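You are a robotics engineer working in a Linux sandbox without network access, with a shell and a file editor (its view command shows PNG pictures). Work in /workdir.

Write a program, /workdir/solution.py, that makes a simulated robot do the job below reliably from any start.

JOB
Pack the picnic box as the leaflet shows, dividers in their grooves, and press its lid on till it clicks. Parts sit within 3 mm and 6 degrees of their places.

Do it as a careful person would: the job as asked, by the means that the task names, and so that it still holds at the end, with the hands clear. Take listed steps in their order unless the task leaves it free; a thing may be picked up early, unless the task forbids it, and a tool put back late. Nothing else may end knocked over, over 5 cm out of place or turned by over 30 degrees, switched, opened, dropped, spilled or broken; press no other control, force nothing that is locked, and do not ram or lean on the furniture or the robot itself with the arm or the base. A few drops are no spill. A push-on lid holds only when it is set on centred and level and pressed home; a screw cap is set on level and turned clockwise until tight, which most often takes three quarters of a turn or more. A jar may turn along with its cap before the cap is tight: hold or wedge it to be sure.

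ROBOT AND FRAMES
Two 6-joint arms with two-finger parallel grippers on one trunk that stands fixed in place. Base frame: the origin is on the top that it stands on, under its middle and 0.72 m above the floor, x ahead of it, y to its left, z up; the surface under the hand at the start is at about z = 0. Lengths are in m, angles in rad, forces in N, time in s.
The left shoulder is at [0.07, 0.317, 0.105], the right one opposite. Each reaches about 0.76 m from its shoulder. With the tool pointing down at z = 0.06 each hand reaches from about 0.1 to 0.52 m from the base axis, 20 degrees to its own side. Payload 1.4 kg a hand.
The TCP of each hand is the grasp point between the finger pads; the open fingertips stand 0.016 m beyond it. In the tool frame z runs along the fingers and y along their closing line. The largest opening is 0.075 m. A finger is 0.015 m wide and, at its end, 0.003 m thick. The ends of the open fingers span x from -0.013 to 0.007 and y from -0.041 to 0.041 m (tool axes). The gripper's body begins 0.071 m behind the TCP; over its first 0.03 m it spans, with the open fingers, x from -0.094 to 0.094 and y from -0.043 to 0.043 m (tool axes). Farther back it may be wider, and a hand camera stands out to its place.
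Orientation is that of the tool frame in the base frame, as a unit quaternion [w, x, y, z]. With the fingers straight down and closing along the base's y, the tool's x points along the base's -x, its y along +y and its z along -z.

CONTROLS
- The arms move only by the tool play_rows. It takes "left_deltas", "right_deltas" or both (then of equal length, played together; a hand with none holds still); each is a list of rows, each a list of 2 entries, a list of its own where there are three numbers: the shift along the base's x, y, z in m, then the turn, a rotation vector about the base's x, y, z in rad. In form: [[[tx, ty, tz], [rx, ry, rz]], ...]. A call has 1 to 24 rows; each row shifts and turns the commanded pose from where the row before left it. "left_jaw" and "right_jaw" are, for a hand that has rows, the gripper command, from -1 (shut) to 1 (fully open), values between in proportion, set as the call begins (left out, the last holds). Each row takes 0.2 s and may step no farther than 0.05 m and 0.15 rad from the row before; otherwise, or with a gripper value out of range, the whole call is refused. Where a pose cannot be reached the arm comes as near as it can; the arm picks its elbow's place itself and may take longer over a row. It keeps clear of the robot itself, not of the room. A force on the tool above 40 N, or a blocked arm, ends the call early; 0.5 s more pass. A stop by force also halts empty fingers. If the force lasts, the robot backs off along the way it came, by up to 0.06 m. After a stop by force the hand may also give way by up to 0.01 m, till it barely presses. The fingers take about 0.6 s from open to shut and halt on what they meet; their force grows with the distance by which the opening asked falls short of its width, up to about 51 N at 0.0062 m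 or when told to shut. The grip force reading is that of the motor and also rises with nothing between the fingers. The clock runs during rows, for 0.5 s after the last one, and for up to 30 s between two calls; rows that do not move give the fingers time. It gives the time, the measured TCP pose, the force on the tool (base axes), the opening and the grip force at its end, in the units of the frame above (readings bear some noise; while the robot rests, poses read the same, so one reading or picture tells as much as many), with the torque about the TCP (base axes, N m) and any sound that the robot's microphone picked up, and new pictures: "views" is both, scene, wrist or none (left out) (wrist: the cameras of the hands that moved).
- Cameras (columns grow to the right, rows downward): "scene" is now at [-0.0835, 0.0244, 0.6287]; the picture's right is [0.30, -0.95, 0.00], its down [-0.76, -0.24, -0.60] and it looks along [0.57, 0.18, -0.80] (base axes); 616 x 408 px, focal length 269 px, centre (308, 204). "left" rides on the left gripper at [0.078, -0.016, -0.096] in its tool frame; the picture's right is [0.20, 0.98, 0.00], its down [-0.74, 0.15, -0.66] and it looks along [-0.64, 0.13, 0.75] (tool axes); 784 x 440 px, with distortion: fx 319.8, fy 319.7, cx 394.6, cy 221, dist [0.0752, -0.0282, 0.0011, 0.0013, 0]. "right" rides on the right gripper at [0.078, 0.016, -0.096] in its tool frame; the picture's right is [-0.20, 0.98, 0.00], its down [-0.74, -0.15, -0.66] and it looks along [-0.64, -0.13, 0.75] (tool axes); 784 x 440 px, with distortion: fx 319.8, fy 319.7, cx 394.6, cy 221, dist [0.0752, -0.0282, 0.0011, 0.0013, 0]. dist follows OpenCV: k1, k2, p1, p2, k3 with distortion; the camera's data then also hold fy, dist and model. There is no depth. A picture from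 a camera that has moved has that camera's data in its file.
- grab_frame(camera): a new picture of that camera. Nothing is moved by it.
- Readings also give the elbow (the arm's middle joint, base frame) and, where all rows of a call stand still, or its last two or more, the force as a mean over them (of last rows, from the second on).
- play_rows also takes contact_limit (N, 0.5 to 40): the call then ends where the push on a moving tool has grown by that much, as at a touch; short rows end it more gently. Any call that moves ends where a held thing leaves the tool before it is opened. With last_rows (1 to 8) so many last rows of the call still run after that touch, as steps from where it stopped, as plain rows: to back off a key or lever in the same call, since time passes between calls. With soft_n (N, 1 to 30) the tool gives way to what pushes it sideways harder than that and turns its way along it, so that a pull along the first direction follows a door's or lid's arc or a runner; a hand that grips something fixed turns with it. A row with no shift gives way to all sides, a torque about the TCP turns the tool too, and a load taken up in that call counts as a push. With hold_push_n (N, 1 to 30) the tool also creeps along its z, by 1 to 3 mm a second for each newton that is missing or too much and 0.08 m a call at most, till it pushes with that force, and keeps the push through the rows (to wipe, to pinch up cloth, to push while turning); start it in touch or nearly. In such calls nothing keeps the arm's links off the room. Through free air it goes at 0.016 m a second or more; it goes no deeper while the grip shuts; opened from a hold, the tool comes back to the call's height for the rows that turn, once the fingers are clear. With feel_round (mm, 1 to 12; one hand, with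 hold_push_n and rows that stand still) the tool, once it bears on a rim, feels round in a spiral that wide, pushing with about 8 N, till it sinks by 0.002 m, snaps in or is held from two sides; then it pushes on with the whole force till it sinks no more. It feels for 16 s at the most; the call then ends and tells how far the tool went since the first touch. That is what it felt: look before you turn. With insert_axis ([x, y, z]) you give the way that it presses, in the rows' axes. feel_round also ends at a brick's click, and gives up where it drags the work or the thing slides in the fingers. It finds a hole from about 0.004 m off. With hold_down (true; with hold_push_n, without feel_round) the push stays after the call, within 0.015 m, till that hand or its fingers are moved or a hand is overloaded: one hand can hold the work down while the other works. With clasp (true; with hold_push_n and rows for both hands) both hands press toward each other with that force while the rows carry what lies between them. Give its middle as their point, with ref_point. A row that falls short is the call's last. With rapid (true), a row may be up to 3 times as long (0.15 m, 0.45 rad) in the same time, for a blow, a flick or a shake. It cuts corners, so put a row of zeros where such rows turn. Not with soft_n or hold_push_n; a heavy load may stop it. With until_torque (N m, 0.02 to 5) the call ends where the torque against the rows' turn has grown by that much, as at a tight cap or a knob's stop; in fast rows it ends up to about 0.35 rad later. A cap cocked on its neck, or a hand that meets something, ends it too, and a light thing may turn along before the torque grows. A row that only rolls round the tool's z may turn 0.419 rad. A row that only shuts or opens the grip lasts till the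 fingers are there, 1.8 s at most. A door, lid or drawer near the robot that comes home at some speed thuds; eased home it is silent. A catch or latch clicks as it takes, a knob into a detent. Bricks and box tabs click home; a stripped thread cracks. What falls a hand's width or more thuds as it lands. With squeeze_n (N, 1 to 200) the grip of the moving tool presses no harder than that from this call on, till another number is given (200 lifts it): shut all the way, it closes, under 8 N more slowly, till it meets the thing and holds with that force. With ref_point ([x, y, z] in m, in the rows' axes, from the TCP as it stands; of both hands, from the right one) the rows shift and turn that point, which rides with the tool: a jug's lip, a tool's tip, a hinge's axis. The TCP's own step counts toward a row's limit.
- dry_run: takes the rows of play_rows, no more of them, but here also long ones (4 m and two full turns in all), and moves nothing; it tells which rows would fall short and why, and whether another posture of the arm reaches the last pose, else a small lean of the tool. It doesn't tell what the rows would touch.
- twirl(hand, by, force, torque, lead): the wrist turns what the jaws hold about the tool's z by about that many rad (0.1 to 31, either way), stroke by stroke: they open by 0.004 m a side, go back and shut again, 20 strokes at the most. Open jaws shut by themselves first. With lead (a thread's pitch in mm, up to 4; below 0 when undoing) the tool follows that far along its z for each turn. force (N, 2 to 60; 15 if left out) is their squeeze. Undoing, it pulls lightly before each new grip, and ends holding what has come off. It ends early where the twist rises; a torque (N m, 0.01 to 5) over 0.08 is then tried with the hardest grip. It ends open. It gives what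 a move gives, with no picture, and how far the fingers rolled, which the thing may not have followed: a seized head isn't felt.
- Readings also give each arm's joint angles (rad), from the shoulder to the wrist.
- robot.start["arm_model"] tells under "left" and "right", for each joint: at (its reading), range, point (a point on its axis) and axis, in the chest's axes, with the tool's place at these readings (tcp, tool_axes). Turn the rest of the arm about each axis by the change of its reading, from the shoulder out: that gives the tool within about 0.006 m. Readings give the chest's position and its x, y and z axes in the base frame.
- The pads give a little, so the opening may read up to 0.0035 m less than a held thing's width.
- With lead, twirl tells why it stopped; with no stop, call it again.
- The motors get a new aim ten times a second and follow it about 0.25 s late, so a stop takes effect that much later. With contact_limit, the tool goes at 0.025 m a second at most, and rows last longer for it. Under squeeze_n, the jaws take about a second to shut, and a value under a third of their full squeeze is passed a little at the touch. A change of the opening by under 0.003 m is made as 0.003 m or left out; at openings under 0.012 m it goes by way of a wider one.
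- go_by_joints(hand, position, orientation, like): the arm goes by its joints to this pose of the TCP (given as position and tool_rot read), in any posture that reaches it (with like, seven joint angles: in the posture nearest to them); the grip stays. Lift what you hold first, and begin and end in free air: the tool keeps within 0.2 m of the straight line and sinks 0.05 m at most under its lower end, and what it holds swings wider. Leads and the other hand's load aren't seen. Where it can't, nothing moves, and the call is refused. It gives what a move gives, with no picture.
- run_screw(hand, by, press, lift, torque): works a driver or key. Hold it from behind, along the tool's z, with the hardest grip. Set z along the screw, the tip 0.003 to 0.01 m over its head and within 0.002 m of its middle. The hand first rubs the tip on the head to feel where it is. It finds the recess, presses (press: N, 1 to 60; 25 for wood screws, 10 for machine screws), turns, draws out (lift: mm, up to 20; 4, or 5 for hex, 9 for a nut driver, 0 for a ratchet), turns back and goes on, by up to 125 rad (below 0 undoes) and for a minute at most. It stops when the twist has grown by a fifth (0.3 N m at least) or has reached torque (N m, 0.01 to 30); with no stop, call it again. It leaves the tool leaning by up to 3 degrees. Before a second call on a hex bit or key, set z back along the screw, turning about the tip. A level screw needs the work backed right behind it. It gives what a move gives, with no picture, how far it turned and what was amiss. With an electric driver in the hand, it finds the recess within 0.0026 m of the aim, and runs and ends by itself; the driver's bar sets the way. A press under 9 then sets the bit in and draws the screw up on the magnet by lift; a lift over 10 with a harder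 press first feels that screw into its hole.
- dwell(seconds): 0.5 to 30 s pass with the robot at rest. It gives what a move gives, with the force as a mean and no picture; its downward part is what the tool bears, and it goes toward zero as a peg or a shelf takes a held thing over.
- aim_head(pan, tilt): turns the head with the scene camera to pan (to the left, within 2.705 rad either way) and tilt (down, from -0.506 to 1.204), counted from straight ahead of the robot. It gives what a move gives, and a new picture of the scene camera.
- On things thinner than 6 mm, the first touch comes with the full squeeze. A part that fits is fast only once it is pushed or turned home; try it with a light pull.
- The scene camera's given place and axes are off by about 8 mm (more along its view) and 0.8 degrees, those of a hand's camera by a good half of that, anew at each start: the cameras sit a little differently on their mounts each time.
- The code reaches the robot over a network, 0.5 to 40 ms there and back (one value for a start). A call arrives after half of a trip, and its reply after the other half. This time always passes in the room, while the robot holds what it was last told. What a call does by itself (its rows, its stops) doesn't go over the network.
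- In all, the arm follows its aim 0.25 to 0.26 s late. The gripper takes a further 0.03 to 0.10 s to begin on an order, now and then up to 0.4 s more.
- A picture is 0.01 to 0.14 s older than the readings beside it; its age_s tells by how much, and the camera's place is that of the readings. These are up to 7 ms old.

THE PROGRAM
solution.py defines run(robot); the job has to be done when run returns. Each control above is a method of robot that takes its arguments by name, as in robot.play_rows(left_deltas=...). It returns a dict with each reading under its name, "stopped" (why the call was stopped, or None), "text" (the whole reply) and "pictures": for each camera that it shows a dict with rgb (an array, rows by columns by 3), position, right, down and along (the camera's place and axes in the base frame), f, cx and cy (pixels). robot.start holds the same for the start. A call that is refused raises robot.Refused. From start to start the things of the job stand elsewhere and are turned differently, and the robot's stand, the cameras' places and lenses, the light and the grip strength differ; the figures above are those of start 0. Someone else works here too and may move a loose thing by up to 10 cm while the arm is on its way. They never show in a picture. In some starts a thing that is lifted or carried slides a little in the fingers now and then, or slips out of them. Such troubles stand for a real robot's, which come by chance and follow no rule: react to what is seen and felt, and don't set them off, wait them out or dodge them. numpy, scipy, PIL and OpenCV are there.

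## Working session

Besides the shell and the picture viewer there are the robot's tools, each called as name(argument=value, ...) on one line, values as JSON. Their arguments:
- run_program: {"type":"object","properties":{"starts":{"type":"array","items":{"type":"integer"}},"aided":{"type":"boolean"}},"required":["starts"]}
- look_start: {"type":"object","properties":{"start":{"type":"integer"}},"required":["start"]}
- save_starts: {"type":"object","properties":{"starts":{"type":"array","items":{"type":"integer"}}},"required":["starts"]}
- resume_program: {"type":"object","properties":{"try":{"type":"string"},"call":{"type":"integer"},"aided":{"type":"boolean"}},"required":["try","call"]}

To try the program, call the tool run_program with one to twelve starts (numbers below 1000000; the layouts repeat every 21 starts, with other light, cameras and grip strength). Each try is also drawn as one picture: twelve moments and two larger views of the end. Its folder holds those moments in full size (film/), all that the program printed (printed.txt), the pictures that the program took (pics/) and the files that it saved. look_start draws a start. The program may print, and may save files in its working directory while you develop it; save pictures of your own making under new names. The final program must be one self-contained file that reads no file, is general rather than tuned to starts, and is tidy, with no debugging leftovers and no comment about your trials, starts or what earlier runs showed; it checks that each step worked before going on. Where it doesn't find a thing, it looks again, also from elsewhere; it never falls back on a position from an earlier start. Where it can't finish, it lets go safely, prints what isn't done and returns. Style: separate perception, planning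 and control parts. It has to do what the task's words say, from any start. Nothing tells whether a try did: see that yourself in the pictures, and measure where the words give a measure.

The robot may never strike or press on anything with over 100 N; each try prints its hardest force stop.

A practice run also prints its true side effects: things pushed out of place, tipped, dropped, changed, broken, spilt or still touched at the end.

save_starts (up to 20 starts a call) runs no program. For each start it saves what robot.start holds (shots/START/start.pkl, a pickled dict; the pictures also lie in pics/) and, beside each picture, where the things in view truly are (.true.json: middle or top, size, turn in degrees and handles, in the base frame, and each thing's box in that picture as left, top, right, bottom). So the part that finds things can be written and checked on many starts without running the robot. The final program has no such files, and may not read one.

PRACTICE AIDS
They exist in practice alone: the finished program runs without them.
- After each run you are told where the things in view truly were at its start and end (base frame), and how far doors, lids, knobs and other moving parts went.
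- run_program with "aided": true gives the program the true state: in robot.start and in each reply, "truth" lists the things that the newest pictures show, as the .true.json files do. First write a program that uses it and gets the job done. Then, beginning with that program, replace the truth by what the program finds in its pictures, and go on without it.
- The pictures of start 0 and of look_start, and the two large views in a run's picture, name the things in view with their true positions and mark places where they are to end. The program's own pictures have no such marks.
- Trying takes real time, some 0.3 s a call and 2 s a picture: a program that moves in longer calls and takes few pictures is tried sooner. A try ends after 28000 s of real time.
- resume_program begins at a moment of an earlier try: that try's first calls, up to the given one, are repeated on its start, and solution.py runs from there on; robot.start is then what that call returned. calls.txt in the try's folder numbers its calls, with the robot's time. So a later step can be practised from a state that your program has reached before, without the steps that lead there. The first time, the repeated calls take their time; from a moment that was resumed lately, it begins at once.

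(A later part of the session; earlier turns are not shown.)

run_program(starts=[160,167,151,153,163,147,150,156,155,166,162,165], aided=true)

```text
start 160: the program ran to its end; ended at 647 s after 381 calls; force stops 0; side effects: none; picture: runs/042_start160/film.png
truly, at the start (base frame, m): seaweed rice roll middle [0.442, 0.68, 0.015], turned -31.0 degrees; long divider middle [0.297, 0.021, 0.026], turned -135.0 degrees; short divider middle [0.269, 0.049, 0.026], turned -135.0 degrees; sauce bottle middle [0.165, 0.014, 0.026], turned 89.0 degrees; seaweed rice roll middle [0.495, 0.637, 0.015], turned 53.0 degrees; seaweed rice roll middle [0.541, 0.534, 0.021], turned -135.0 degrees; seaweed rice roll middle [0.337, 0.477, 0.015], turned -111.0 degrees; fluted cup middle [0.447, 0.536, 0.015], turned 133.0 degrees; rice cake middle [0.252, 0.296, 0.022], turned 130.0 degrees; fluted cup middle [0.225, 0.436, 0.011], turned 5.0 degrees; rice cake middle [0.128, 0.247, 0.014], turned 43.0 degrees; omelette slice middle [0.114, 0.027, 0.018], turned 140.0 degrees; omelette slice middle [0.343, -0.033, 0.018], turned 180.0 degrees; snap lid middle [0.654, 0.463, 0.031], turned -135.0 degrees; flags drawer middle [0.437, -0.414, 0.042], slid to 0.0 (shut 0.0, open 0.22); candles drawer middle [0.437, -0.414, -0.098], slid to 0.0 (shut 0.0, open 0.22)
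truly, at the end (base frame, m): seaweed rice roll middle [0.381, 0.165, 0.025], turned -113.0 degrees; long divider middle [0.407, 0.226, 0.027], turned -135.0 degrees; short divider middle [0.364, 0.246, 0.027], turned 135.0 degrees; sauce bottle middle [0.165, 0.014, 0.026], turned 89.0 degrees; seaweed rice roll middle [0.409, 0.195, 0.025], turned -24.0 degrees; seaweed rice roll middle [0.439, 0.224, 0.025], turned -172.0 degrees; seaweed rice roll middle [0.47, 0.253, 0.025], turned 169.0 degrees; fluted cup middle [0.422, 0.303, 0.021], turned 75.0 degrees; rice cake middle [0.421, 0.304, 0.03], turned 28.0 degrees; fluted cup middle [0.385, 0.268, 0.021], turned 66.0 degrees; rice cake middle [0.128, 0.247, 0.014], turned 43.0 degrees; omelette slice middle [0.114, 0.027, 0.018], turned 140.0 degrees; snap lid middle [0.654, 0.463, 0.031], turned -135.0 degrees; picnic box middle [0.394, 0.24, 0.019], turned -135.0 degrees; picnic lunch kit board middle [0.438, 0.297, 0.009], turned -135.0 degrees
truly, parts that move: flags drawer slides from 0 (shut) to 220 (open) mm: 0 at the start, 0 to 0 on the way, 0 at the end; candles drawer slides from 0 (shut) to 220 (open) mm: 0 at the start, 0 to 0 on the way, 0 at the end
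Setback with the green cake: the green cake is not where it was
Setback with the green cake: no grip reaches it
Setback with the green cake: no grip reaches it
Setback with the green cake: no grip reaches it
Setback with the green cake: no grip reaches it
Setback with the green cake: no grip reaches it
Setback with the green cake: no grip reaches it
Setback with the green cake: no grip reaches it
Setback with the green cake: no grip reaches it
ABORT

start 167: the program ran to its end; ended at 719 s after 540 calls; force stops 0; side effects: none; picture: runs/042_start167/film.png
truly, at the start (base frame, m): seaweed rice roll middle [0.735, 0.595, 0.015], turned 48.0 degrees; long divider middle [0.297, 0.021, 0.026], turned -135.0 degrees; short divider middle [0.269, 0.049, 0.026], turned -135.0 degrees; sauce bottle middle [0.189, 0.032, 0.026], turned -52.0 degrees; seaweed rice roll middle [0.544, 0.55, 0.021], turned 136.0 degrees; seaweed rice roll middle [0.495, 0.583, 0.019], turned -26.0 degrees; seaweed rice roll middle [0.33, 0.548, 0.015], turned -58.0 degrees; fluted cup middle [0.36, 0.405, 0.017], turned 73.0 degrees; rice cake middle [0.132, 0.191, 0.022], turned -74.0 degrees; fluted cup middle [0.24, 0.415, 0.011], turned -109.0 degrees; rice cake middle [0.259, 0.192, 0.022], turned 34.0 degrees; omelette slice middle [0.116, 0.013, 0.015], turned -155.0 degrees; omelette slice middle [0.339, -0.041, 0.015], turned -25.0 degrees; snap lid middle [0.654, 0.463, 0.031], turned -135.0 degrees; flags drawer middle [0.437, -0.414, 0.042], slid to 0.0 (shut 0.0, open 0.22); candles drawer middle [0.437, -0.414, -0.098], slid to 0.0 (shut 0.0, open 0.22)
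truly, at the end (base frame, m): seaweed rice roll middle [0.41, 0.194, 0.025], turned -55.0 degrees; long divider middle [0.407, 0.226, 0.027], turned -135.0 degrees; short divider middle [0.365, 0.246, 0.027], turned 135.0 degrees; sauce bottle middle [0.32, 0.201, 0.03], turned 65.0 degrees; seaweed rice roll middle [0.438, 0.225, 0.025], turned 77.0 degrees; seaweed rice roll middle [0.469, 0.254, 0.025], turned -129.0 degrees; seaweed rice roll middle [0.381, 0.164, 0.025], turned 73.0 degrees; fluted cup middle [0.422, 0.303, 0.021], turned 41.0 degrees; rice cake middle [0.422, 0.302, 0.029], turned 142.0 degrees; fluted cup middle [0.387, 0.266, 0.021], turned -102.0 degrees; rice cake middle [0.386, 0.266, 0.029], turned 126.0 degrees; omelette slice middle [0.353, 0.234, 0.025], turned 45.0 degrees; omelette slice middle [0.338, 0.218, 0.025], turned 45.0 degrees; snap lid middle [0.394, 0.239, 0.051], turned -135.0 degrees; picnic box middle [0.394, 0.239, 0.019], turned -135.0 degrees; picnic lunch kit board middle [0.438, 0.297, 0.009], turned -135.0 degrees
truly, parts that move: flags drawer slides from 0 (shut) to 220 (open) mm: 0 at the start, 0 to 0 on the way, 0 at the end; candles drawer slides from 0 (shut) to 220 (open) mm: 0 at the start, 0 to 0 on the way, 0 at the end
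Setback with the roll: no grip reaches it
The box is packed and its lid has clicked home.

start 151: the program ran to its end; ended at 670 s after 499 calls; force stops 0; side effects: none; picture: runs/042_start151/film.png
truly, at the start (base frame, m): seaweed rice roll middle [0.471, 0.632, 0.015], turned 173.0 degrees; long divider middle [0.297, 0.021, 0.026], turned -135.0 degrees; short divider middle [0.269, 0.049, 0.026], turned -135.0 degrees; sauce bottle middle [0.145, -0.015, 0.01], turned 130.0 degrees; seaweed rice roll middle [0.612, 0.682, 0.021], turned 57.0 degrees; seaweed rice roll middle [0.541, 0.534, 0.021], turned -135.0 degrees; seaweed rice roll middle [0.266, 0.481, 0.015], turned -107.0 degrees; fluted cup middle [0.358, 0.423, 0.017], turned -167.0 degrees; rice cake middle [0.165, 0.349, 0.016], turned 100.0 degrees; fluted cup middle [0.243, 0.391, 0.011], turned 67.0 degrees; rice cake middle [0.103, 0.161, 0.022], turned 174.0 degrees; omelette slice middle [0.26, 0.168, 0.021], turned -27.0 degrees; omelette slice middle [0.328, -0.032, 0.02], turned -142.0 degrees; snap lid middle [0.704, 0.487, 0.031], turned 144.0 degrees; flags drawer middle [0.437, -0.414, 0.042], slid to 0.0 (shut 0.0, open 0.22); candles drawer middle [0.437, -0.414, -0.098], slid to 0.0 (shut 0.0, open 0.22)
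truly, at the end (base frame, m): seaweed rice roll middle [0.439, 0.222, 0.025], turned 119.0 degrees; long divider middle [0.407, 0.225, 0.027], turned -135.0 degrees; short divider middle [0.365, 0.244, 0.027], turned 135.0 degrees; sauce bottle middle [0.319, 0.201, 0.03], turned -30.0 degrees; seaweed rice roll middle [0.38, 0.163, 0.025], turned -62.0 degrees; seaweed rice roll middle [0.409, 0.192, 0.025], turned -175.0 degrees; seaweed rice roll middle [0.468, 0.253, 0.025], turned 154.0 degrees; fluted cup middle [0.422, 0.303, 0.021], turned -44.0 degrees; rice cake middle [0.422, 0.303, 0.029], turned 29.0 degrees; fluted cup middle [0.386, 0.265, 0.021], turned 152.0 degrees; rice cake middle [0.386, 0.265, 0.029], turned -169.0 degrees; omelette slice middle [0.353, 0.233, 0.025], turned -135.0 degrees; omelette slice middle [0.338, 0.217, 0.025], turned 45.0 degrees; snap lid middle [0.394, 0.238, 0.051], turned 45.0 degrees; picnic box middle [0.394, 0.238, 0.019], turned -135.0 degrees; picnic lunch kit board middle [0.438, 0.297, 0.009], turned -135.0 degrees
truly, parts that move: flags drawer slides from 0 (shut) to 220 (open) mm: 0 at the start, 0 to 0 on the way, 0 at the end; candles drawer slides from 0 (shut) to 220 (open) mm: 0 at the start, 0 to 0 on the way, 0 at the end
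The box is packed and its lid has clicked home.

start 153: the program ran to its end; ended at 796 s after 587 calls; force stops 0; side effects: none; picture: runs/042_start153/film.png
truly, at the start (base frame, m): seaweed rice roll middle [0.535, 0.62, 0.019], turned 166.0 degrees; long divider middle [0.297, 0.021, 0.026], turned -135.0 degrees; short divider middle [0.269, 0.049, 0.026], turned -135.0 degrees; sauce bottle middle [0.198, 0.041, 0.026], turned -72.0 degrees; seaweed rice roll middle [0.569, 0.74, 0.015], turned 125.0 degrees; seaweed rice roll middle [0.541, 0.534, 0.021], turned -135.0 degrees; seaweed rice roll middle [0.368, 0.587, 0.015], turned 153.0 degrees; fluted cup middle [0.456, 0.414, 0.017], turned 22.0 degrees; rice cake middle [0.296, 0.303, 0.022], turned -9.0 degrees; fluted cup middle [0.242, 0.385, 0.011], turned 114.0 degrees; rice cake middle [0.136, 0.078, 0.022], turned 153.0 degrees; omelette slice middle [0.242, 0.171, 0.021], turned -19.0 degrees; omelette slice middle [0.152, 0.004, 0.019], turned -179.0 degrees; snap lid middle [0.654, 0.463, 0.031], turned -135.0 degrees; flags drawer middle [0.437, -0.414, 0.042], slid to 0.0 (shut 0.0, open 0.22); candles drawer middle [0.437, -0.414, -0.098], slid to 0.0 (shut 0.0, open 0.22)
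truly, at the end (base frame, m): seaweed rice roll middle [0.439, 0.222, 0.025], turned 104.0 degrees; long divider middle [0.407, 0.225, 0.027], turned -135.0 degrees; short divider middle [0.365, 0.245, 0.027], turned 135.0 degrees; sauce bottle middle [0.321, 0.2, 0.03], turned 41.0 degrees; seaweed rice roll middle [0.409, 0.193, 0.025], turned -17.0 degrees; seaweed rice roll middle [0.467, 0.253, 0.025], turned 164.0 degrees; seaweed rice roll middle [0.381, 0.163, 0.025], turned 129.0 degrees; fluted cup middle [0.421, 0.301, 0.021], turned 65.0 degrees; rice cake middle [0.421, 0.302, 0.029], turned -63.0 degrees; fluted cup middle [0.385, 0.265, 0.021], turned 98.0 degrees; rice cake middle [0.384, 0.265, 0.029], turned 67.0 degrees; omelette slice middle [0.353, 0.233, 0.025], turned -134.0 degrees; omelette slice middle [0.339, 0.218, 0.025], turned 45.0 degrees; snap lid middle [0.394, 0.239, 0.051], turned -135.0 degrees; picnic box middle [0.394, 0.239, 0.019], turned -135.0 degrees; picnic lunch kit board middle [0.438, 0.297, 0.009], turned -135.0 degrees
truly, parts that move: flags drawer slides from 0 (shut) to 220 (open) mm: 0 at the start, 0 to 0 on the way, 0 at the end; candles drawer slides from 0 (shut) to 220 (open) mm: 0 at the start, 0 to 0 on the way, 0 at the end
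Setback with the roll: the roll is not to be found
Setback with the roll: the fingers did not close on it
The box is packed and its lid has clicked home.

start 163: the program ran to its end; ended at 665 s after 469 calls; force stops 0; side effects: none; picture: runs/042_start163/film.png
truly, at the start (base frame, m): seaweed rice roll middle [0.479, 0.656, 0.015], turned -109.0 degrees; long divider middle [0.297, 0.021, 0.026], turned -135.0 degrees; short divider middle [0.269, 0.049, 0.026], turned -135.0 degrees; sauce bottle middle [0.175, 0.038, 0.026], turned 83.0 degrees; seaweed rice roll middle [0.646, 0.651, 0.021], turned -86.0 degrees; seaweed rice roll middle [0.541, 0.534, 0.021], turned -135.0 degrees; seaweed rice roll middle [0.457, 0.458, 0.021], turned -137.0 degrees; fluted cup middle [0.262, 0.496, 0.011], turned 84.0 degrees; rice cake middle [0.136, 0.075, 0.022], turned -172.0 degrees; fluted cup middle [0.198, 0.337, 0.011], turned 29.0 degrees; rice cake middle [0.158, 0.191, 0.022], turned 119.0 degrees; omelette slice middle [0.357, -0.035, 0.01], turned -59.0 degrees; omelette slice middle [0.24, 0.082, 0.021], turned -28.0 degrees; snap lid middle [0.684, 0.477, 0.031], turned 135.0 degrees; flags drawer middle [0.437, -0.414, 0.042], slid to 0.0 (shut 0.0, open 0.22); cupcake middle [0.532, -0.409, 0.192]
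truly, at the end (base frame, m): seaweed rice roll middle [0.409, 0.192, 0.025], turned 179.0 degrees; long divider middle [0.406, 0.225, 0.027], turned -135.0 degrees; short divider middle [0.364, 0.245, 0.027], turned 135.0 degrees; sauce bottle middle [0.319, 0.2, 0.03], turned -167.0 degrees; seaweed rice roll middle [0.38, 0.163, 0.025], turned 162.0 degrees; seaweed rice roll middle [0.439, 0.221, 0.025], turned -6.0 degrees; seaweed rice roll middle [0.469, 0.251, 0.025], turned 154.0 degrees; fluted cup middle [0.421, 0.301, 0.021], turned -7.0 degrees; rice cake middle [0.422, 0.301, 0.029], turned -61.0 degrees; fluted cup middle [0.384, 0.266, 0.021], turned 103.0 degrees; rice cake middle [0.385, 0.264, 0.029], turned -55.0 degrees; omelette slice middle [0.338, 0.218, 0.025], turned 46.0 degrees; omelette slice middle [0.352, 0.232, 0.025], turned 46.0 degrees; snap lid middle [0.393, 0.238, 0.051], turned 45.0 degrees; picnic box middle [0.393, 0.238, 0.019], turned -135.0 degrees; picnic lunch kit board middle [0.438, 0.297, 0.009], turned -135.0 degrees
truly, parts that move: flags drawer slides from 0 (shut) to 220 (open) mm: 0 at the start, 0 to 0 on the way, 0 at the end
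The box is packed and its lid has clicked home.

start 147: the program ran to its end; ended at 727 s after 543 calls; force stops 0; side effects: none; picture: runs/042_start147/film.png
truly, at the start (base frame, m): seaweed rice roll middle [0.581, 0.628, 0.021], turned -61.0 degrees; long divider middle [0.297, 0.021, 0.026], turned -135.0 degrees; short divider middle [0.269, 0.049, 0.026], turned -135.0 degrees; sauce bottle middle [0.186, 0.083, 0.026], turned 171.0 degrees; seaweed rice roll middle [0.475, 0.709, 0.015], turned 137.0 degrees; seaweed rice roll middle [0.559, 0.523, 0.021], turned -31.0 degrees; seaweed rice roll middle [0.259, 0.474, 0.015], turned 163.0 degrees; fluted cup middle [0.466, 0.401, 0.017], turned 26.0 degrees; rice cake middle [0.087, 0.117, 0.022], turned -107.0 degrees; fluted cup middle [0.293, 0.407, 0.011], turned -159.0 degrees; rice cake middle [0.226, 0.321, 0.016], turned -31.0 degrees; omelette slice middle [0.365, -0.004, 0.019], turned 5.0 degrees; omelette slice middle [0.155, -0.021, 0.01], turned -142.0 degrees; snap lid middle [0.728, 0.484, 0.031], turned -54.0 degrees; flags drawer middle [0.437, -0.414, 0.042], slid to 0.0 (shut 0.0, open 0.22); candles drawer middle [0.437, -0.414, -0.098], slid to 0.0 (shut 0.0, open 0.22)
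truly, at the end (base frame, m): seaweed rice roll middle [0.438, 0.223, 0.025], turned 163.0 degrees; long divider middle [0.406, 0.224, 0.027], turned -135.0 degrees; short divider middle [0.364, 0.244, 0.027], turned 135.0 degrees; sauce bottle middle [0.32, 0.2, 0.03], turned -87.0 degrees; seaweed rice roll middle [0.41, 0.191, 0.025], turned 6.0 degrees; seaweed rice roll middle [0.467, 0.252, 0.025], turned -92.0 degrees; seaweed rice roll middle [0.38, 0.162, 0.025], turned 132.0 degrees; fluted cup middle [0.421, 0.302, 0.021], turned 48.0 degrees; rice cake middle [0.421, 0.302, 0.029], turned -126.0 degrees; fluted cup middle [0.386, 0.266, 0.021], turned 149.0 degrees; rice cake middle [0.385, 0.263, 0.029], turned 14.0 degrees; omelette slice middle [0.337, 0.217, 0.025], turned 45.0 degrees; omelette slice middle [0.353, 0.232, 0.025], turned -134.0 degrees; snap lid middle [0.393, 0.238, 0.051], turned -135.0 degrees; picnic box middle [0.393, 0.238, 0.019], turned -135.0 degrees; picnic lunch kit board middle [0.438, 0.297, 0.009], turned -135.0 degrees
truly, parts that move: flags drawer slides from 0 (shut) to 220 (open) mm: 0 at the start, 0 to 0 on the way, 0 at the end; candles drawer slides from 0 (shut) to 220 (open) mm: 0 at the start, 0 to 0 on the way, 0 at the end
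Setback with the roll: it was something else
The box is packed and its lid has clicked home.

start 150: the program ran to its end; ended at 309 s after 218 calls; force stops 0; side effects: picnic long is still touched; picture: runs/042_start150/film.png
truly, at the start (base frame, m): seaweed rice roll middle [0.622, 0.701, 0.018], turned -69.0 degrees; long divider middle [0.297, 0.021, 0.026], turned -135.0 degrees; short divider middle [0.269, 0.049, 0.026], turned -135.0 degrees; sauce bottle middle [0.357, -0.022, 0.02], turned 137.0 degrees; seaweed rice roll middle [0.525, 0.668, 0.015], turned -142.0 degrees; seaweed rice roll middle [0.287, 0.355, 0.021], turned 97.0 degrees; seaweed rice roll middle [0.355, 0.545, 0.015], turned -34.0 degrees; fluted cup middle [0.466, 0.401, 0.017], turned -24.0 degrees; rice cake middle [0.092, 0.132, 0.022], turned 64.0 degrees; fluted cup middle [0.268, 0.282, 0.017], turned 139.0 degrees; rice cake middle [0.168, 0.19, 0.022], turned -139.0 degrees; omelette slice middle [0.218, 0.071, 0.021], turned -150.0 degrees; omelette slice middle [0.302, -0.09, 0.01], turned 130.0 degrees; snap lid middle [0.687, 0.441, 0.031], turned 38.0 degrees; flags drawer middle [0.437, -0.414, 0.042], slid to 0.0 (shut 0.0, open 0.22); cupcake middle [0.532, -0.409, 0.192]
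truly, at the end (base frame, m): seaweed rice roll middle [0.623, 0.701, 0.018], turned -69.0 degrees; long divider middle [0.362, 0.242, 0.096], turned 26.0 degrees; short divider middle [0.269, 0.049, 0.026], turned -135.0 degrees; sauce bottle middle [0.357, -0.022, 0.02], turned 137.0 degrees; seaweed rice roll middle [0.525, 0.668, 0.015], turned -142.0 degrees; seaweed rice roll middle [0.287, 0.355, 0.021], turned 97.0 degrees; seaweed rice roll middle [0.355, 0.545, 0.015], turned -34.0 degrees; fluted cup middle [0.466, 0.401, 0.017], turned -24.0 degrees; rice cake middle [0.092, 0.131, 0.022], turned 64.0 degrees; fluted cup middle [0.268, 0.282, 0.017], turned 139.0 degrees; rice cake middle [0.168, 0.189, 0.022], turned -139.0 degrees; omelette slice middle [0.218, 0.071, 0.021], turned -150.0 degrees; omelette slice middle [0.302, -0.09, 0.01], turned 130.0 degrees; snap lid middle [0.687, 0.441, 0.031], turned 39.0 degrees; picnic box middle [0.388, 0.23, 0.019], turned -136.0 degrees; picnic lunch kit board middle [0.438, 0.297, 0.009], turned -135.0 degrees
truly, parts that move: flags drawer slides from 0 (shut) to 220 (open) mm: 0 at the start, 0 to 0 on the way, 0 at the end
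Setback with the long divider: stopped in row 7 (left hand): the held thing left the tool; the commanded pose is now the measured one
The long divider has slipped out of the fingers.
Setback with the long divider: the long divider is not where it was
Setback with the long divider: it has not found its second groove
Setback with the long divider: it has not found its first groove
Setback with the long divider: it has not found its second groove
Setback with the long divider: it is not seen in the fingers
Setback with the long divider: it is not seen in the fingers
Setback with the long divider: there is no free spot for it
Setback with the long divider: there is no free spot for it
ABORT

start 156: the program ran to its end; ended at 804 s after 570 calls; force stops 0; side effects: none; picture: runs/042_start156/film.png
truly, at the start (base frame, m): seaweed rice roll middle [0.617, 0.641, 0.021], turned 11.0 degrees; long divider middle [0.297, 0.021, 0.026], turned -135.0 degrees; short divider middle [0.269, 0.049, 0.026], turned -135.0 degrees; sauce bottle middle [0.31, -0.079, 0.01], turned -134.0 degrees; seaweed rice roll middle [0.559, 0.578, 0.021], turned 59.0 degrees; seaweed rice roll middle [0.247, 0.399, 0.015], turned -179.0 degrees; seaweed rice roll middle [0.429, 0.617, 0.015], turned -178.0 degrees; fluted cup middle [0.377, 0.473, 0.014], turned -139.0 degrees; rice cake middle [0.074, 0.055, 0.014], turned -38.0 degrees; fluted cup middle [0.205, 0.33, 0.011], turned -27.0 degrees; rice cake middle [0.245, 0.239, 0.022], turned -75.0 degrees; omelette slice middle [0.161, 0.088, 0.021], turned -157.0 degrees; omelette slice middle [0.367, -0.012, 0.018], turned -126.0 degrees; snap lid middle [0.709, 0.464, 0.031], turned 49.0 degrees;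 flags drawer middle [0.437, -0.414, 0.042], slid to 0.0 (shut 0.0, open 0.22); candles drawer middle [0.437, -0.414, -0.098], slid to 0.0 (shut 0.0, open 0.22)
truly, at the end (base frame, m): seaweed rice roll middle [0.381, 0.164, 0.025], turned 91.0 degrees; long divider middle [0.408, 0.226, 0.027], turned -135.0 degrees; short divider middle [0.365, 0.246, 0.027], turned 135.0 degrees; sauce bottle middle [0.32, 0.201, 0.03], turned 103.0 degrees; seaweed rice roll middle [0.411, 0.194, 0.025], turned 18.0 degrees; seaweed rice roll middle [0.469, 0.254, 0.025], turned 143.0 degrees; seaweed rice roll middle [0.439, 0.224, 0.025], turned -46.0 degrees; fluted cup middle [0.422, 0.302, 0.021], turned 128.0 degrees; rice cake middle [0.422, 0.304, 0.029], turned 25.0 degrees; fluted cup middle [0.385, 0.266, 0.021], turned 54.0 degrees; rice cake middle [0.385, 0.264, 0.029], turned 27.0 degrees; omelette slice middle [0.354, 0.234, 0.025], turned 45.0 degrees; omelette slice middle [0.339, 0.217, 0.025], turned 45.0 degrees; snap lid middle [0.394, 0.239, 0.051], turned 45.0 degrees; picnic box middle [0.394, 0.239, 0.019], turned -135.0 degrees; picnic lunch kit board middle [0.438, 0.297, 0.009], turned -135.0 degrees
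truly, parts that move: flags drawer slides from 0 (shut) to 220 (open) mm: 0 at the start, 0 to 0 on the way, 0 at the end; candles drawer slides from 0 (shut) to 220 (open) mm: 0 at the start, 0 to 0 on the way, 0 at the end
Setback with the omelette: stopped in row 12 (left hand): the held thing left the tool; the commanded pose is now the measured one
Setback with the omelette: stopped in row 4 (left hand): the held thing left the tool; the commanded pose is now the measured one
The box is packed and its lid has clicked home.

start 155: the program ran to its end; ended at 669 s after 528 calls; force stops 0; side effects: none; picture: runs/042_start155/film.png
truly, at the start (base frame, m): seaweed rice roll middle [0.644, 0.65, 0.021], turned 40.0 degrees; long divider middle [0.297, 0.021, 0.026], turned -135.0 degrees; short divider middle [0.269, 0.049, 0.026], turned -135.0 degrees; sauce bottle middle [0.176, 0.052, 0.026], turned 93.0 degrees; seaweed rice roll middle [0.604, 0.694, 0.018], turned -53.0 degrees; seaweed rice roll middle [0.436, 0.649, 0.015], turned 46.0 degrees; seaweed rice roll middle [0.426, 0.442, 0.021], turned 161.0 degrees; fluted cup middle [0.341, 0.409, 0.017], turned -72.0 degrees; fluted cup middle [0.253, 0.308, 0.017], turned 43.0 degrees; rice cake middle [0.086, 0.097, 0.022], turned -142.0 degrees; omelette slice middle [0.36, 0.023, 0.021], turned 52.0 degrees; omelette slice middle [0.31, -0.054, 0.019], turned -68.0 degrees; snap lid middle [0.721, 0.489, 0.031], turned 42.0 degrees; flags drawer middle [0.437, -0.414, 0.042], slid to 0.0 (shut 0.0, open 0.22); candles drawer middle [0.437, -0.414, -0.098], slid to 0.0 (shut 0.0, open 0.22); picnic lunch kit board middle [0.438, 0.297, 0.009], turned -135.0 degrees
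truly, at the end (base frame, m): seaweed rice roll middle [0.38, 0.164, 0.025], turned -14.0 degrees; long divider middle [0.406, 0.225, 0.027], turned -135.0 degrees; short divider middle [0.364, 0.245, 0.027], turned 135.0 degrees; sauce bottle middle [0.319, 0.201, 0.03], turned -149.0 degrees; seaweed rice roll middle [0.409, 0.193, 0.025], turned -126.0 degrees; seaweed rice roll middle [0.439, 0.223, 0.025], turned -16.0 degrees; seaweed rice roll middle [0.468, 0.254, 0.025], turned 93.0 degrees; fluted cup middle [0.421, 0.303, 0.021], turned 50.0 degrees; rice cake middle [0.42, 0.303, 0.029], turned 137.0 degrees; fluted cup middle [0.384, 0.266, 0.021], turned 65.0 degrees; rice cake middle [0.385, 0.266, 0.029], turned 178.0 degrees; omelette slice middle [0.336, 0.218, 0.025], turned -136.0 degrees; omelette slice middle [0.352, 0.232, 0.025], turned 45.0 degrees; snap lid middle [0.393, 0.239, 0.051], turned 45.0 degrees; picnic box middle [0.393, 0.239, 0.019], turned -135.0 degrees; picnic lunch kit board middle [0.438, 0.297, 0.009], turned -135.0 degrees
truly, parts that move: flags drawer slides from 0 (shut) to 220 (open) mm: 0 at the start, 0 to 0 on the way, 0 at the end; candles drawer slides from 0 (shut) to 220 (open) mm: 0 at the start, 0 to 0 on the way, 0 at the end
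The box is packed and its lid has clicked home.

start 166: the program ran to its end; ended at 779 s after 601 calls; force stops 0; side effects: none; picture: runs/042_start166/film.png
truly, at the start (base frame, m): seaweed rice roll middle [0.656, 0.658, 0.019], turned 125.0 degrees; long divider middle [0.297, 0.021, 0.026], turned -135.0 degrees; short divider middle [0.269, 0.049, 0.026], turned -135.0 degrees; sauce bottle middle [0.177, 0.042, 0.026], turned -38.0 degrees; seaweed rice roll middle [0.452, 0.65, 0.015], turned -83.0 degrees; seaweed rice roll middle [0.526, 0.544, 0.021], turned 51.0 degrees; seaweed rice roll middle [0.315, 0.432, 0.015], turned 137.0 degrees; fluted cup middle [0.236, 0.512, 0.011], turned 53.0 degrees; rice cake middle [0.242, 0.385, 0.016], turned -122.0 degrees; fluted cup middle [0.137, 0.248, 0.011], turned 60.0 degrees; rice cake middle [0.161, 0.346, 0.016], turned 174.0 degrees; omelette slice middle [0.338, -0.008, 0.021], turned 112.0 degrees; omelette slice middle [0.262, 0.132, 0.021], turned 22.0 degrees; snap lid middle [0.741, 0.49, 0.03], turned 142.0 degrees; flags drawer middle [0.437, -0.414, 0.042], slid to 0.0 (shut 0.0, open 0.22); candles drawer middle [0.437, -0.414, -0.098], slid to 0.0 (shut 0.0, open 0.22)
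truly, at the end (base frame, m): seaweed rice roll middle [0.377, 0.161, 0.025], turned 134.0 degrees; long divider middle [0.404, 0.222, 0.027], turned 45.0 degrees; short divider middle [0.362, 0.243, 0.027], turned 135.0 degrees; sauce bottle middle [0.317, 0.198, 0.03], turned 83.0 degrees; seaweed rice roll middle [0.436, 0.22, 0.025], turned -139.0 degrees; seaweed rice roll middle [0.467, 0.249, 0.025], turned -11.0 degrees; seaweed rice roll middle [0.407, 0.19, 0.025], turned 121.0 degrees; fluted cup middle [0.419, 0.298, 0.021], turned 34.0 degrees; rice cake middle [0.419, 0.3, 0.029], turned 109.0 degrees; fluted cup middle [0.383, 0.264, 0.021], turned 153.0 degrees; rice cake middle [0.383, 0.264, 0.029], turned -22.0 degrees; omelette slice middle [0.335, 0.215, 0.025], turned -135.0 degrees; omelette slice middle [0.35, 0.231, 0.025], turned 45.0 degrees; snap lid middle [0.391, 0.236, 0.051], turned -135.0 degrees; picnic box middle [0.391, 0.236, 0.019], turned -135.0 degrees; picnic lunch kit board middle [0.438, 0.297, 0.009], turned -135.0 degrees
truly, parts that move: flags drawer slides from 0 (shut) to 220 (open) mm: 0 at the start, 0 to 0 on the way, 0 at the end; candles drawer slides from 0 (shut) to 220 (open) mm: 0 at the start, 0 to 0 on the way, 0 at the end
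Setback with the roll: the roll is not where it was
Setback with the roll: the roll is not where it was
Setback with the lid: it is not seen in the fingers
Setback with the lid: it is not seen in the fingers
The box is packed and its lid has clicked home.

start 162: the program ran to its end; ended at 676 s after 514 calls; force stops 0; side effects: none; picture: runs/042_start162/film.png
truly, at the start (base frame, m): seaweed rice roll middle [0.662, 0.654, 0.019], turned 165.0 degrees; long divider middle [0.297, 0.021, 0.026], turned -135.0 degrees; short divider middle [0.269, 0.049, 0.026], turned -135.0 degrees; sauce bottle middle [0.198, 0.023, 0.026], turned -51.0 degrees; seaweed rice roll middle [0.524, 0.62, 0.015], turned 72.0 degrees; seaweed rice roll middle [0.541, 0.534, 0.021], turned -135.0 degrees; seaweed rice roll middle [0.405, 0.485, 0.02], turned -154.0 degrees; fluted cup middle [0.361, 0.43, 0.017], turned -67.0 degrees; rice cake middle [0.126, 0.091, 0.022], turned -48.0 degrees; fluted cup middle [0.097, 0.172, 0.017], turned 29.0 degrees; rice cake middle [0.143, 0.336, 0.016], turned 100.0 degrees; omelette slice middle [0.247, 0.156, 0.021], turned -135.0 degrees; omelette slice middle [0.227, 0.097, 0.021], turned 147.0 degrees; snap lid middle [0.654, 0.463, 0.031], turned -135.0 degrees; flags drawer middle [0.437, -0.414, 0.042], slid to 0.0 (shut 0.0, open 0.22); candles drawer middle [0.437, -0.414, -0.098], slid to 0.0 (shut 0.0, open 0.22)
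truly, at the end (base frame, m): seaweed rice roll middle [0.38, 0.163, 0.025], turned 42.0 degrees; long divider middle [0.406, 0.225, 0.027], turned 45.0 degrees; short divider middle [0.364, 0.245, 0.027], turned 135.0 degrees; sauce bottle middle [0.319, 0.2, 0.03], turned 47.0 degrees; seaweed rice roll middle [0.408, 0.194, 0.025], turned 1.0 degrees; seaweed rice roll middle [0.438, 0.224, 0.025], turned 167.0 degrees; seaweed rice roll middle [0.468, 0.253, 0.025], turned 42.0 degrees; fluted cup middle [0.421, 0.302, 0.021], turned -95.0 degrees; rice cake middle [0.42, 0.301, 0.029], turned -108.0 degrees; fluted cup middle [0.384, 0.266, 0.021], turned -137.0 degrees; rice cake middle [0.385, 0.265, 0.029], turned 99.0 degrees; omelette slice middle [0.353, 0.233, 0.025], turned -135.0 degrees; omelette slice middle [0.337, 0.217, 0.025], turned -135.0 degrees; snap lid middle [0.393, 0.239, 0.051], turned -135.0 degrees; picnic box middle [0.393, 0.239, 0.019], turned -135.0 degrees; picnic lunch kit board middle [0.438, 0.297, 0.009], turned -135.0 degrees
truly, parts that move: flags drawer slides from 0 (shut) to 220 (open) mm: 0 at the start, 0 to 0 on the way, 0 at the end; candles drawer slides from 0 (shut) to 220 (open) mm: 0 at the start, 0 to 0 on the way, 0 at the end
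The box is packed and its lid has clicked home.

start 165: the program ran to its end; ended at 741 s after 560 calls; force stops 0; side effects: none; picture: runs/042_start165/film.png
truly, at the start (base frame, m): seaweed rice roll middle [0.67, 0.65, 0.018], turned -149.0 degrees; long divider middle [0.297, 0.021, 0.026], turned -135.0 degrees; short divider middle [0.269, 0.049, 0.026], turned -135.0 degrees; sauce bottle middle [0.163, 0.071, 0.026], turned -135.0 degrees; seaweed rice roll middle [0.438, 0.725, 0.015], turned 77.0 degrees; seaweed rice roll middle [0.559, 0.53, 0.021], turned -16.0 degrees; seaweed rice roll middle [0.356, 0.593, 0.015], turned 151.0 degrees; fluted cup middle [0.389, 0.434, 0.017], turned -118.0 degrees; rice cake middle [0.129, 0.163, 0.022], turned 137.0 degrees; fluted cup middle [0.248, 0.378, 0.011], turned 148.0 degrees; rice cake middle [0.192, 0.443, 0.016], turned -87.0 degrees; omelette slice middle [0.108, 0.022, 0.015], turned 80.0 degrees; omelette slice middle [0.257, 0.104, 0.021], turned -3.0 degrees; snap lid middle [0.654, 0.463, 0.031], turned -135.0 degrees; flags drawer middle [0.437, -0.414, 0.042], slid to 0.0 (shut 0.0, open 0.22); cupcake middle [0.532, -0.409, 0.192]
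truly, at the end (base frame, m): seaweed rice roll middle [0.379, 0.163, 0.025], turned 117.0 degrees; long divider middle [0.406, 0.224, 0.027], turned -135.0 degrees; short divider middle [0.364, 0.244, 0.027], turned 135.0 degrees; sauce bottle middle [0.32, 0.2, 0.03], turned -17.0 degrees; seaweed rice roll middle [0.409, 0.192, 0.025], turned 19.0 degrees; seaweed rice roll middle [0.439, 0.221, 0.025], turned -54.0 degrees; seaweed rice roll middle [0.468, 0.251, 0.025], turned 60.0 degrees; fluted cup middle [0.42, 0.301, 0.021], turned 1.0 degrees; rice cake middle [0.42, 0.301, 0.029], turned 143.0 degrees; fluted cup middle [0.385, 0.266, 0.021], turned -139.0 degrees; rice cake middle [0.384, 0.266, 0.029], turned -12.0 degrees; omelette slice middle [0.353, 0.232, 0.025], turned -135.0 degrees; omelette slice middle [0.338, 0.216, 0.025], turned 46.0 degrees; snap lid middle [0.393, 0.238, 0.051], turned -135.0 degrees; picnic box middle [0.393, 0.238, 0.019], turned -135.0 degrees; picnic lunch kit board middle [0.439, 0.297, 0.009], turned -135.0 degrees
truly, parts that move: flags drawer slides from 0 (shut) to 220 (open) mm: 0 at the start, 0 to 0 on the way, 0 at the end
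Setback with the roll: the hand does not get where it should
Setback with the roll: the hand does not get where it should
Setback with the roll: the hand does not get where it should
Setback with the omelette: the omelette is not where it was
The box is packed and its lid has clicked home.
```

```bash
cd /workdir && python3 fin.py 42 | cut -c1-250; python3 lg.py 42.160 | cut -c1-1500; python3 lg.py 42.150 | cut -c1-1500
```

```text
147 LD(0.7 0.1) SD(0.3 -0.2) ro(0.8 -1.4) ro(-0.2 -1.4) ro(0.2 1.5) ro(-0.1 0.7) cu(-1.1 -0.5) cu(-1.8 0.3) ca(-1.1 -0.5) ca(1.0 1.7) om(0.0 1.0) om(0.5 0.3) bo(-1.5 0.3)
150 LD(8.9 -44.3 y-18 t7)
151 LD(0.0 -0.6) SD(0.3 -0.2) ro(0.1 -2.1) ro(0.5 -0.7) ro(0.9 -0.7) ro(-0.1 -0.7) cu(-1.8 -1.2) cu(-0.4 0.3) ca(-1.8 -1.2) ca(-0.4 0.3) om(0.0 -0.5) om(0.5 0.3) bo(-0.8 -1.9)
153 LD(0.7 0.1) SD(0.3 -0.2) ro(1.5 -2.1) ro(1.2 0.0) ro(0.9 -0.7) ro(-0.1 0.7) cu(1.1 0.3) cu(1.0 0.3) ca(0.4 -0.5) ca(1.7 -0.5) om(0.7 0.3) om(-0.2 1.0) bo(-0.8 1.0)
155 LD(0.7 0.1) SD(0.3 -0.2) ro(-0.6 -1.4) ro(-0.2 0.0) ro(0.2 0.0) ro(-0.8 0.0) cu(-1.1 -0.5) cu(0.3 -0.5) ca(-0.3 -1.2) ca(-0.4 0.3) om(1.4 1.0) om(1.3 -0.5) bo(-0.8 -0.5)
156 LD(-0.7 0.1) SD(-0.4 -1.0) ro(-0.6 -1.4) ro(-0.2 -1.4) ro(-1.2 0.0) ro(-0.8 0.0) cu(-0.3 0.3) cu(0.3 -0.5) ca(-1.8 -1.2) ca(1.7 1.0) om(-0.7 0.3) om(0.5 1.7) bo(-0.8 -0.5)
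160 LD(0.7 0.1) SD(1.0 -1.0) ro(0.1 0.7) ro(0.5 -0.7) ro(0.2 -1.4) ro(-0.8 0.0) cu(-0.3 0.3) cu(-0.4 -1.2) ca(-0.3 -1.2)
162 LD(0.7 0.1) SD(0.3 -0.2) ro(0.1 -0.7) ro(-0.2 -1.4) ro(0.2 -1.4) ro(-0.1 0.7) cu(-0.3 0.3) cu(0.3 -0.5) ca(1.1 0.3) ca(0.3 1.0) om(0.0 1.0) om(1.3 1.0) bo(-0.1 0.3)
163 LD(-0.0 -0.6) SD(-0.4 -1.0) ro(0.1 0.7) ro(0.5 0.7) ro(0.2 0.0) ro(-0.8 0.0) cu(-0.3 0.3) cu(-0.4 -1.2) ca(-1.1 1.0) ca(0.3 1.0) om(0.7 0.3) om(-0.9 0.3) bo(-0.8 -0.5)
165 LD(0.7 0.1) SD(0.3 -0.2) ro(0.8 0.0) ro(0.5 0.7) ro(0.2 0.0) ro(-0.1 -0.7) cu(0.4 -0.5) cu(-1.1 -0.5) ca(0.4 -0.5) ca(-0.4 -1.2) om(0.0 1.0) om(0.5 1.7) bo(-1.5 0.3)
166 LD(0.7 0.1) SD(-0.4 -1.0) ro(0.1 0.7) ro(0.5 -0.7) ro(0.2 0.0) ro(-0.1 -0.7) cu(0.4 1.0) cu(-1.1 -0.5) ca(-1.1 -0.5) ca(-1.1 -0.5) om(0.0 -0.5) om(0.5 0.3) bo(-0.8 -0.5)
167 LD(0.0 -0.6) SD(-0.4 -1.0) ro(-0.6 -1.4) ro(-0.2 -2.8) ro(-0.5 -0.7) ro(-0.8 0.0) cu(-1.1 -0.5) cu(-1.1 1.0) ca(-0.3 0.3) ca(-0.4 0.3) om(0.0 -0.5) om(0.5 0.3) bo(-0.8 -0.5)
## 160 | 0 box  | 6 LD l0° h-0.9 =0.14 | 52 SD l0° h-0.5 =0.14 | 101 roll l10° =0.50 | 133 roll l30° =0.21 | 161 roll l30° =0.22 | 186 roll l30° =0.32 | 231 BC l7° =0.27 | 251 RC l1° =0.36 | 276 PC l1° =0.29 | 299 GC l43°> !the GC is not where it was | 302 GC b l37°> r46°> b !no grip reaches it | 317 GC b l36°> l39°> r47°> b r49°> b !no grip reaches it | 333 GC b l36°> b !no grip reaches it | 341 GC b !no grip reaches it | 346 GC b l37°> r46°> b !no grip reaches it | 360 GC b l36°> b !no grip reaches it | 368 GC b r48°> b !no grip reaches it | 374 GC b !no grip reaches it | 381 GC
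## 150 | 0 box  | 6 LD l10° !stopped in row 7 (left hand):  | 20 LD l10° !the LD is not where it was | 35 LD l10° h-0.8 !it has not found its second gr | 88 LD h-1.5 =4.50[2.9 8.7 1.2 -4.3 -9. 2.1] | 124 LD l12° h3.8 h6.1 h4. !it has not found its first gro | 160 LD h-0.8 !it has not found its second gr | 198 LD !it is not seen in the fingers+ | 216 LD !there is no free spot for it+ | 218 LD
```

```bash
cd /workdir && awk '$1>=297 && $1<=346' runs/042_start160/dev.txt | cut -c1-215
```

```text
 298  391.0  1004    slide [ 0.6 -0.8 -0.1 -0.3 -2.8 -5.6] [ 0.4 -0.1 -1.5]
 299  391.0  1006   look left 0.3s mat 0.99/198 | box 0.97/369 | long divider 1.00/72 | short divider 0.94/31 | pink cake 1.00/41
 299  391.0  1006 DONE pink cake 0.29 [-0.9  0.   0.  -0.4  0.2 -0. ]
 299  391.0  1006 ===  pink cake
 299  391.0  1006 PACKED pink cake 0.29
 299  391.0  1006 ===  green cake
 299  391.0  1008 pick green cake left [7.  1.6] [127.7 248.3  14.2] tilt 43 False
 301  396.0  1014    travel [ 0.2  0.9  1.4  9.9 -6.9 -1.2]
 302  396.0  1016   look left 0.2s mat 1.00/126 | box 0.97/212 | long divider 1.00/47 | short divider 0.98/57 | green cake 0.43/37
 302  396.0  1016 SETBACK the green cake is not where it was
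 302  396.0  1016 ===  green cake
 303  397.4  1019   look scene 0.1s omelette 0.88/40 | trunk 0.89/28 | green cake found 1.00/32
 304  397.4  1020 BARRED left hand would fall short: row 8 (row 8: the arm would meet the robot's body; short by 0.018 m and 0.087 rad; no clear posture re
 305  402.7  1027    travel [ 1.1  0.1 -0.   0.5 -9.7  2. ]
 308  409.4  1038    travel [-0.6  2.6 -2.   4.3 -3.8  1.9]
 309  409.4  1041   look right 1.5s fingers 0.90/167 | REGAIN 0.82! 0.26/101 | mat 0.97/97 | WIDE | WIDE | box 0.92/204 | long divider 0.45/33 | short divider 0.75/57 | green cake found 0.95/41
 309  409.4  1045 pick green cake left [9.8 6.6] [136.5 262.4  14.8] tilt 37 False
 310  415.5  1052    slide [-0.6  0.9 -1.1  1.8  1.1 -1.2] [-0.4 -1.6 -1. ]
 312  422.3  1062    travel [ -0.9   0.3  -0.4   5.8   9.8 -11.3]
 314  427.3  1069    travel [-1.2  1.4  0.4  6.5  7.2 -6.1]
 315  427.3  1070   look left 0.2s mat 1.00/190 | WIDE | green cake 1.00/36 | omelette found 1 0.74/39
 315  427.3  1077 pick green cake right [11.7  0.8] [126.1 251.3  11.6] tilt 46 False
 316  438.9  1091    travel [ 1.2 -1.3  0.4 -0.5 -6.9  2.5]
 317  438.9  1091 BARRED right hand would fall short: row 8, 9 (row 8: the arm would meet the other arm; short by 0.008 m and 0.017 rad; no clear posture r
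 317  438.9  1092 SETBACK no grip reaches it
 317  438.9  1092 ===  green cake
 318  438.9  1094 BARRED left hand would fall short: row 7, 8 (row 7: the arm would meet the robot's body; short by 0.016 m and 0.14 rad; no clear posture 
 321  447.1  1104    travel [ 1.3  1.6 -1.5 -0.3 -2.1  4. ]
 322  447.1  1107   look right 0.5s fingers 0.88/166 | mat 0.91/99 | box 0.93/166 | long divider 0.86/22 | green cake found 0.88/41
 322  447.1  1112 pick green cake left [11.4  0.4] [141.  265.1  14.7] tilt 36 False
 324  459.8  1129    travel [-1.3  1.  -1.   4.4  6.3 -6.2]
 326  464.8  1135    travel [-0.1 -1.7 -0.2 -5.4  5.8 -2.1]
 327  464.8  1138   look left 0.2s mat 0.97/154 | WIDE | green cake 0.97/37
 327  464.8  1145 pick green cake left [13.   0.2] [125.4 252.6  17. ] tilt 39 False
 329  472.8  1155    travel [ 0.6 -0.  -0.1  6.9 -8.4  2.4]
 330  472.8  1158   look left 0.3s mat 0.99/184 | box 1.00/30 | green cake 0.97/29 | omelette found 1 0.77/31
 330  472.8  1173 pick green cake right [11.5  1. ] [125.5 251.9  15.3] tilt 47 False
 331  488.9  1194    travel [ 0.1 -1.5  0.2  4.  -6.7  1.4]
 332  488.9  1194 BARRED right hand would fall short: row 8, 9 (row 8: the arm would meet the other arm; short by 0.009 m and 0.017 rad; no clear posture r
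 332  488.9  1204 pick green cake right [16.6  0.8] [125.5 251.9  15.3] tilt 49 False
 333  488.9  1214 BARRED right hand would fall short: row 9 (row 9: the arm would meet the other arm; short by 0.062 m and 0.0 rad; no clear posture reache
 333  488.9  1215 SETBACK no grip reaches it
 333  488.9  1215 ===  green cake
 334  488.9  1217 BARRED left hand would fall short: row 7, 8 (row 7: the arm would meet the robot's body; short by 0.013 m and 0.105 rad; no clear posture
 337  505.9  1229    travel [ 1.2  1.3 -2.4 -2.  -0.4 -2.4]
 338  505.9  1233   look right 0.7s fingers 0.92/166 | mat 0.95/77 | box 0.91/169 | long divider 0.70/20 | short divider 0.79/62 | green cake found 0.88/43
 338  505.9  1239 pick green cake left [10.5  4.3] [131.  254.8  14.8] tilt 36 False
 340  519.5  1258    travel [ -2.8  -0.8  -3.3   5.    5.5 -10.6]
 341  519.5  1259 BARRED left hand would fall short: row 9 (row 9: the arm would meet the robot's body; short by 0.014 m and 0.0 rad; no clear posture reac
 341  519.5  1260 SETBACK no grip reaches it
 341  519.5  1260 ===  green cake
 342  519.5  1262 BARRED left hand would fall short: row 7, 8 (row 7: the arm would meet the robot's body; short by 0.01 m and 0.087 rad; no clear posture 
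 345  528.3  1273    travel [ 1.6  2.7 -1.3  1.6 -3.9 -2.5]
 346  528.3  1277   look right 0.9s fingers 0.93/167 | mat 0.98/115 | box 0.77/159 | short divider 0.98/45 | green cake found 0.77/44
 346  528.3  1290 SETBACK no grip reaches it
 346  528.3  1290 ===  green cake
```

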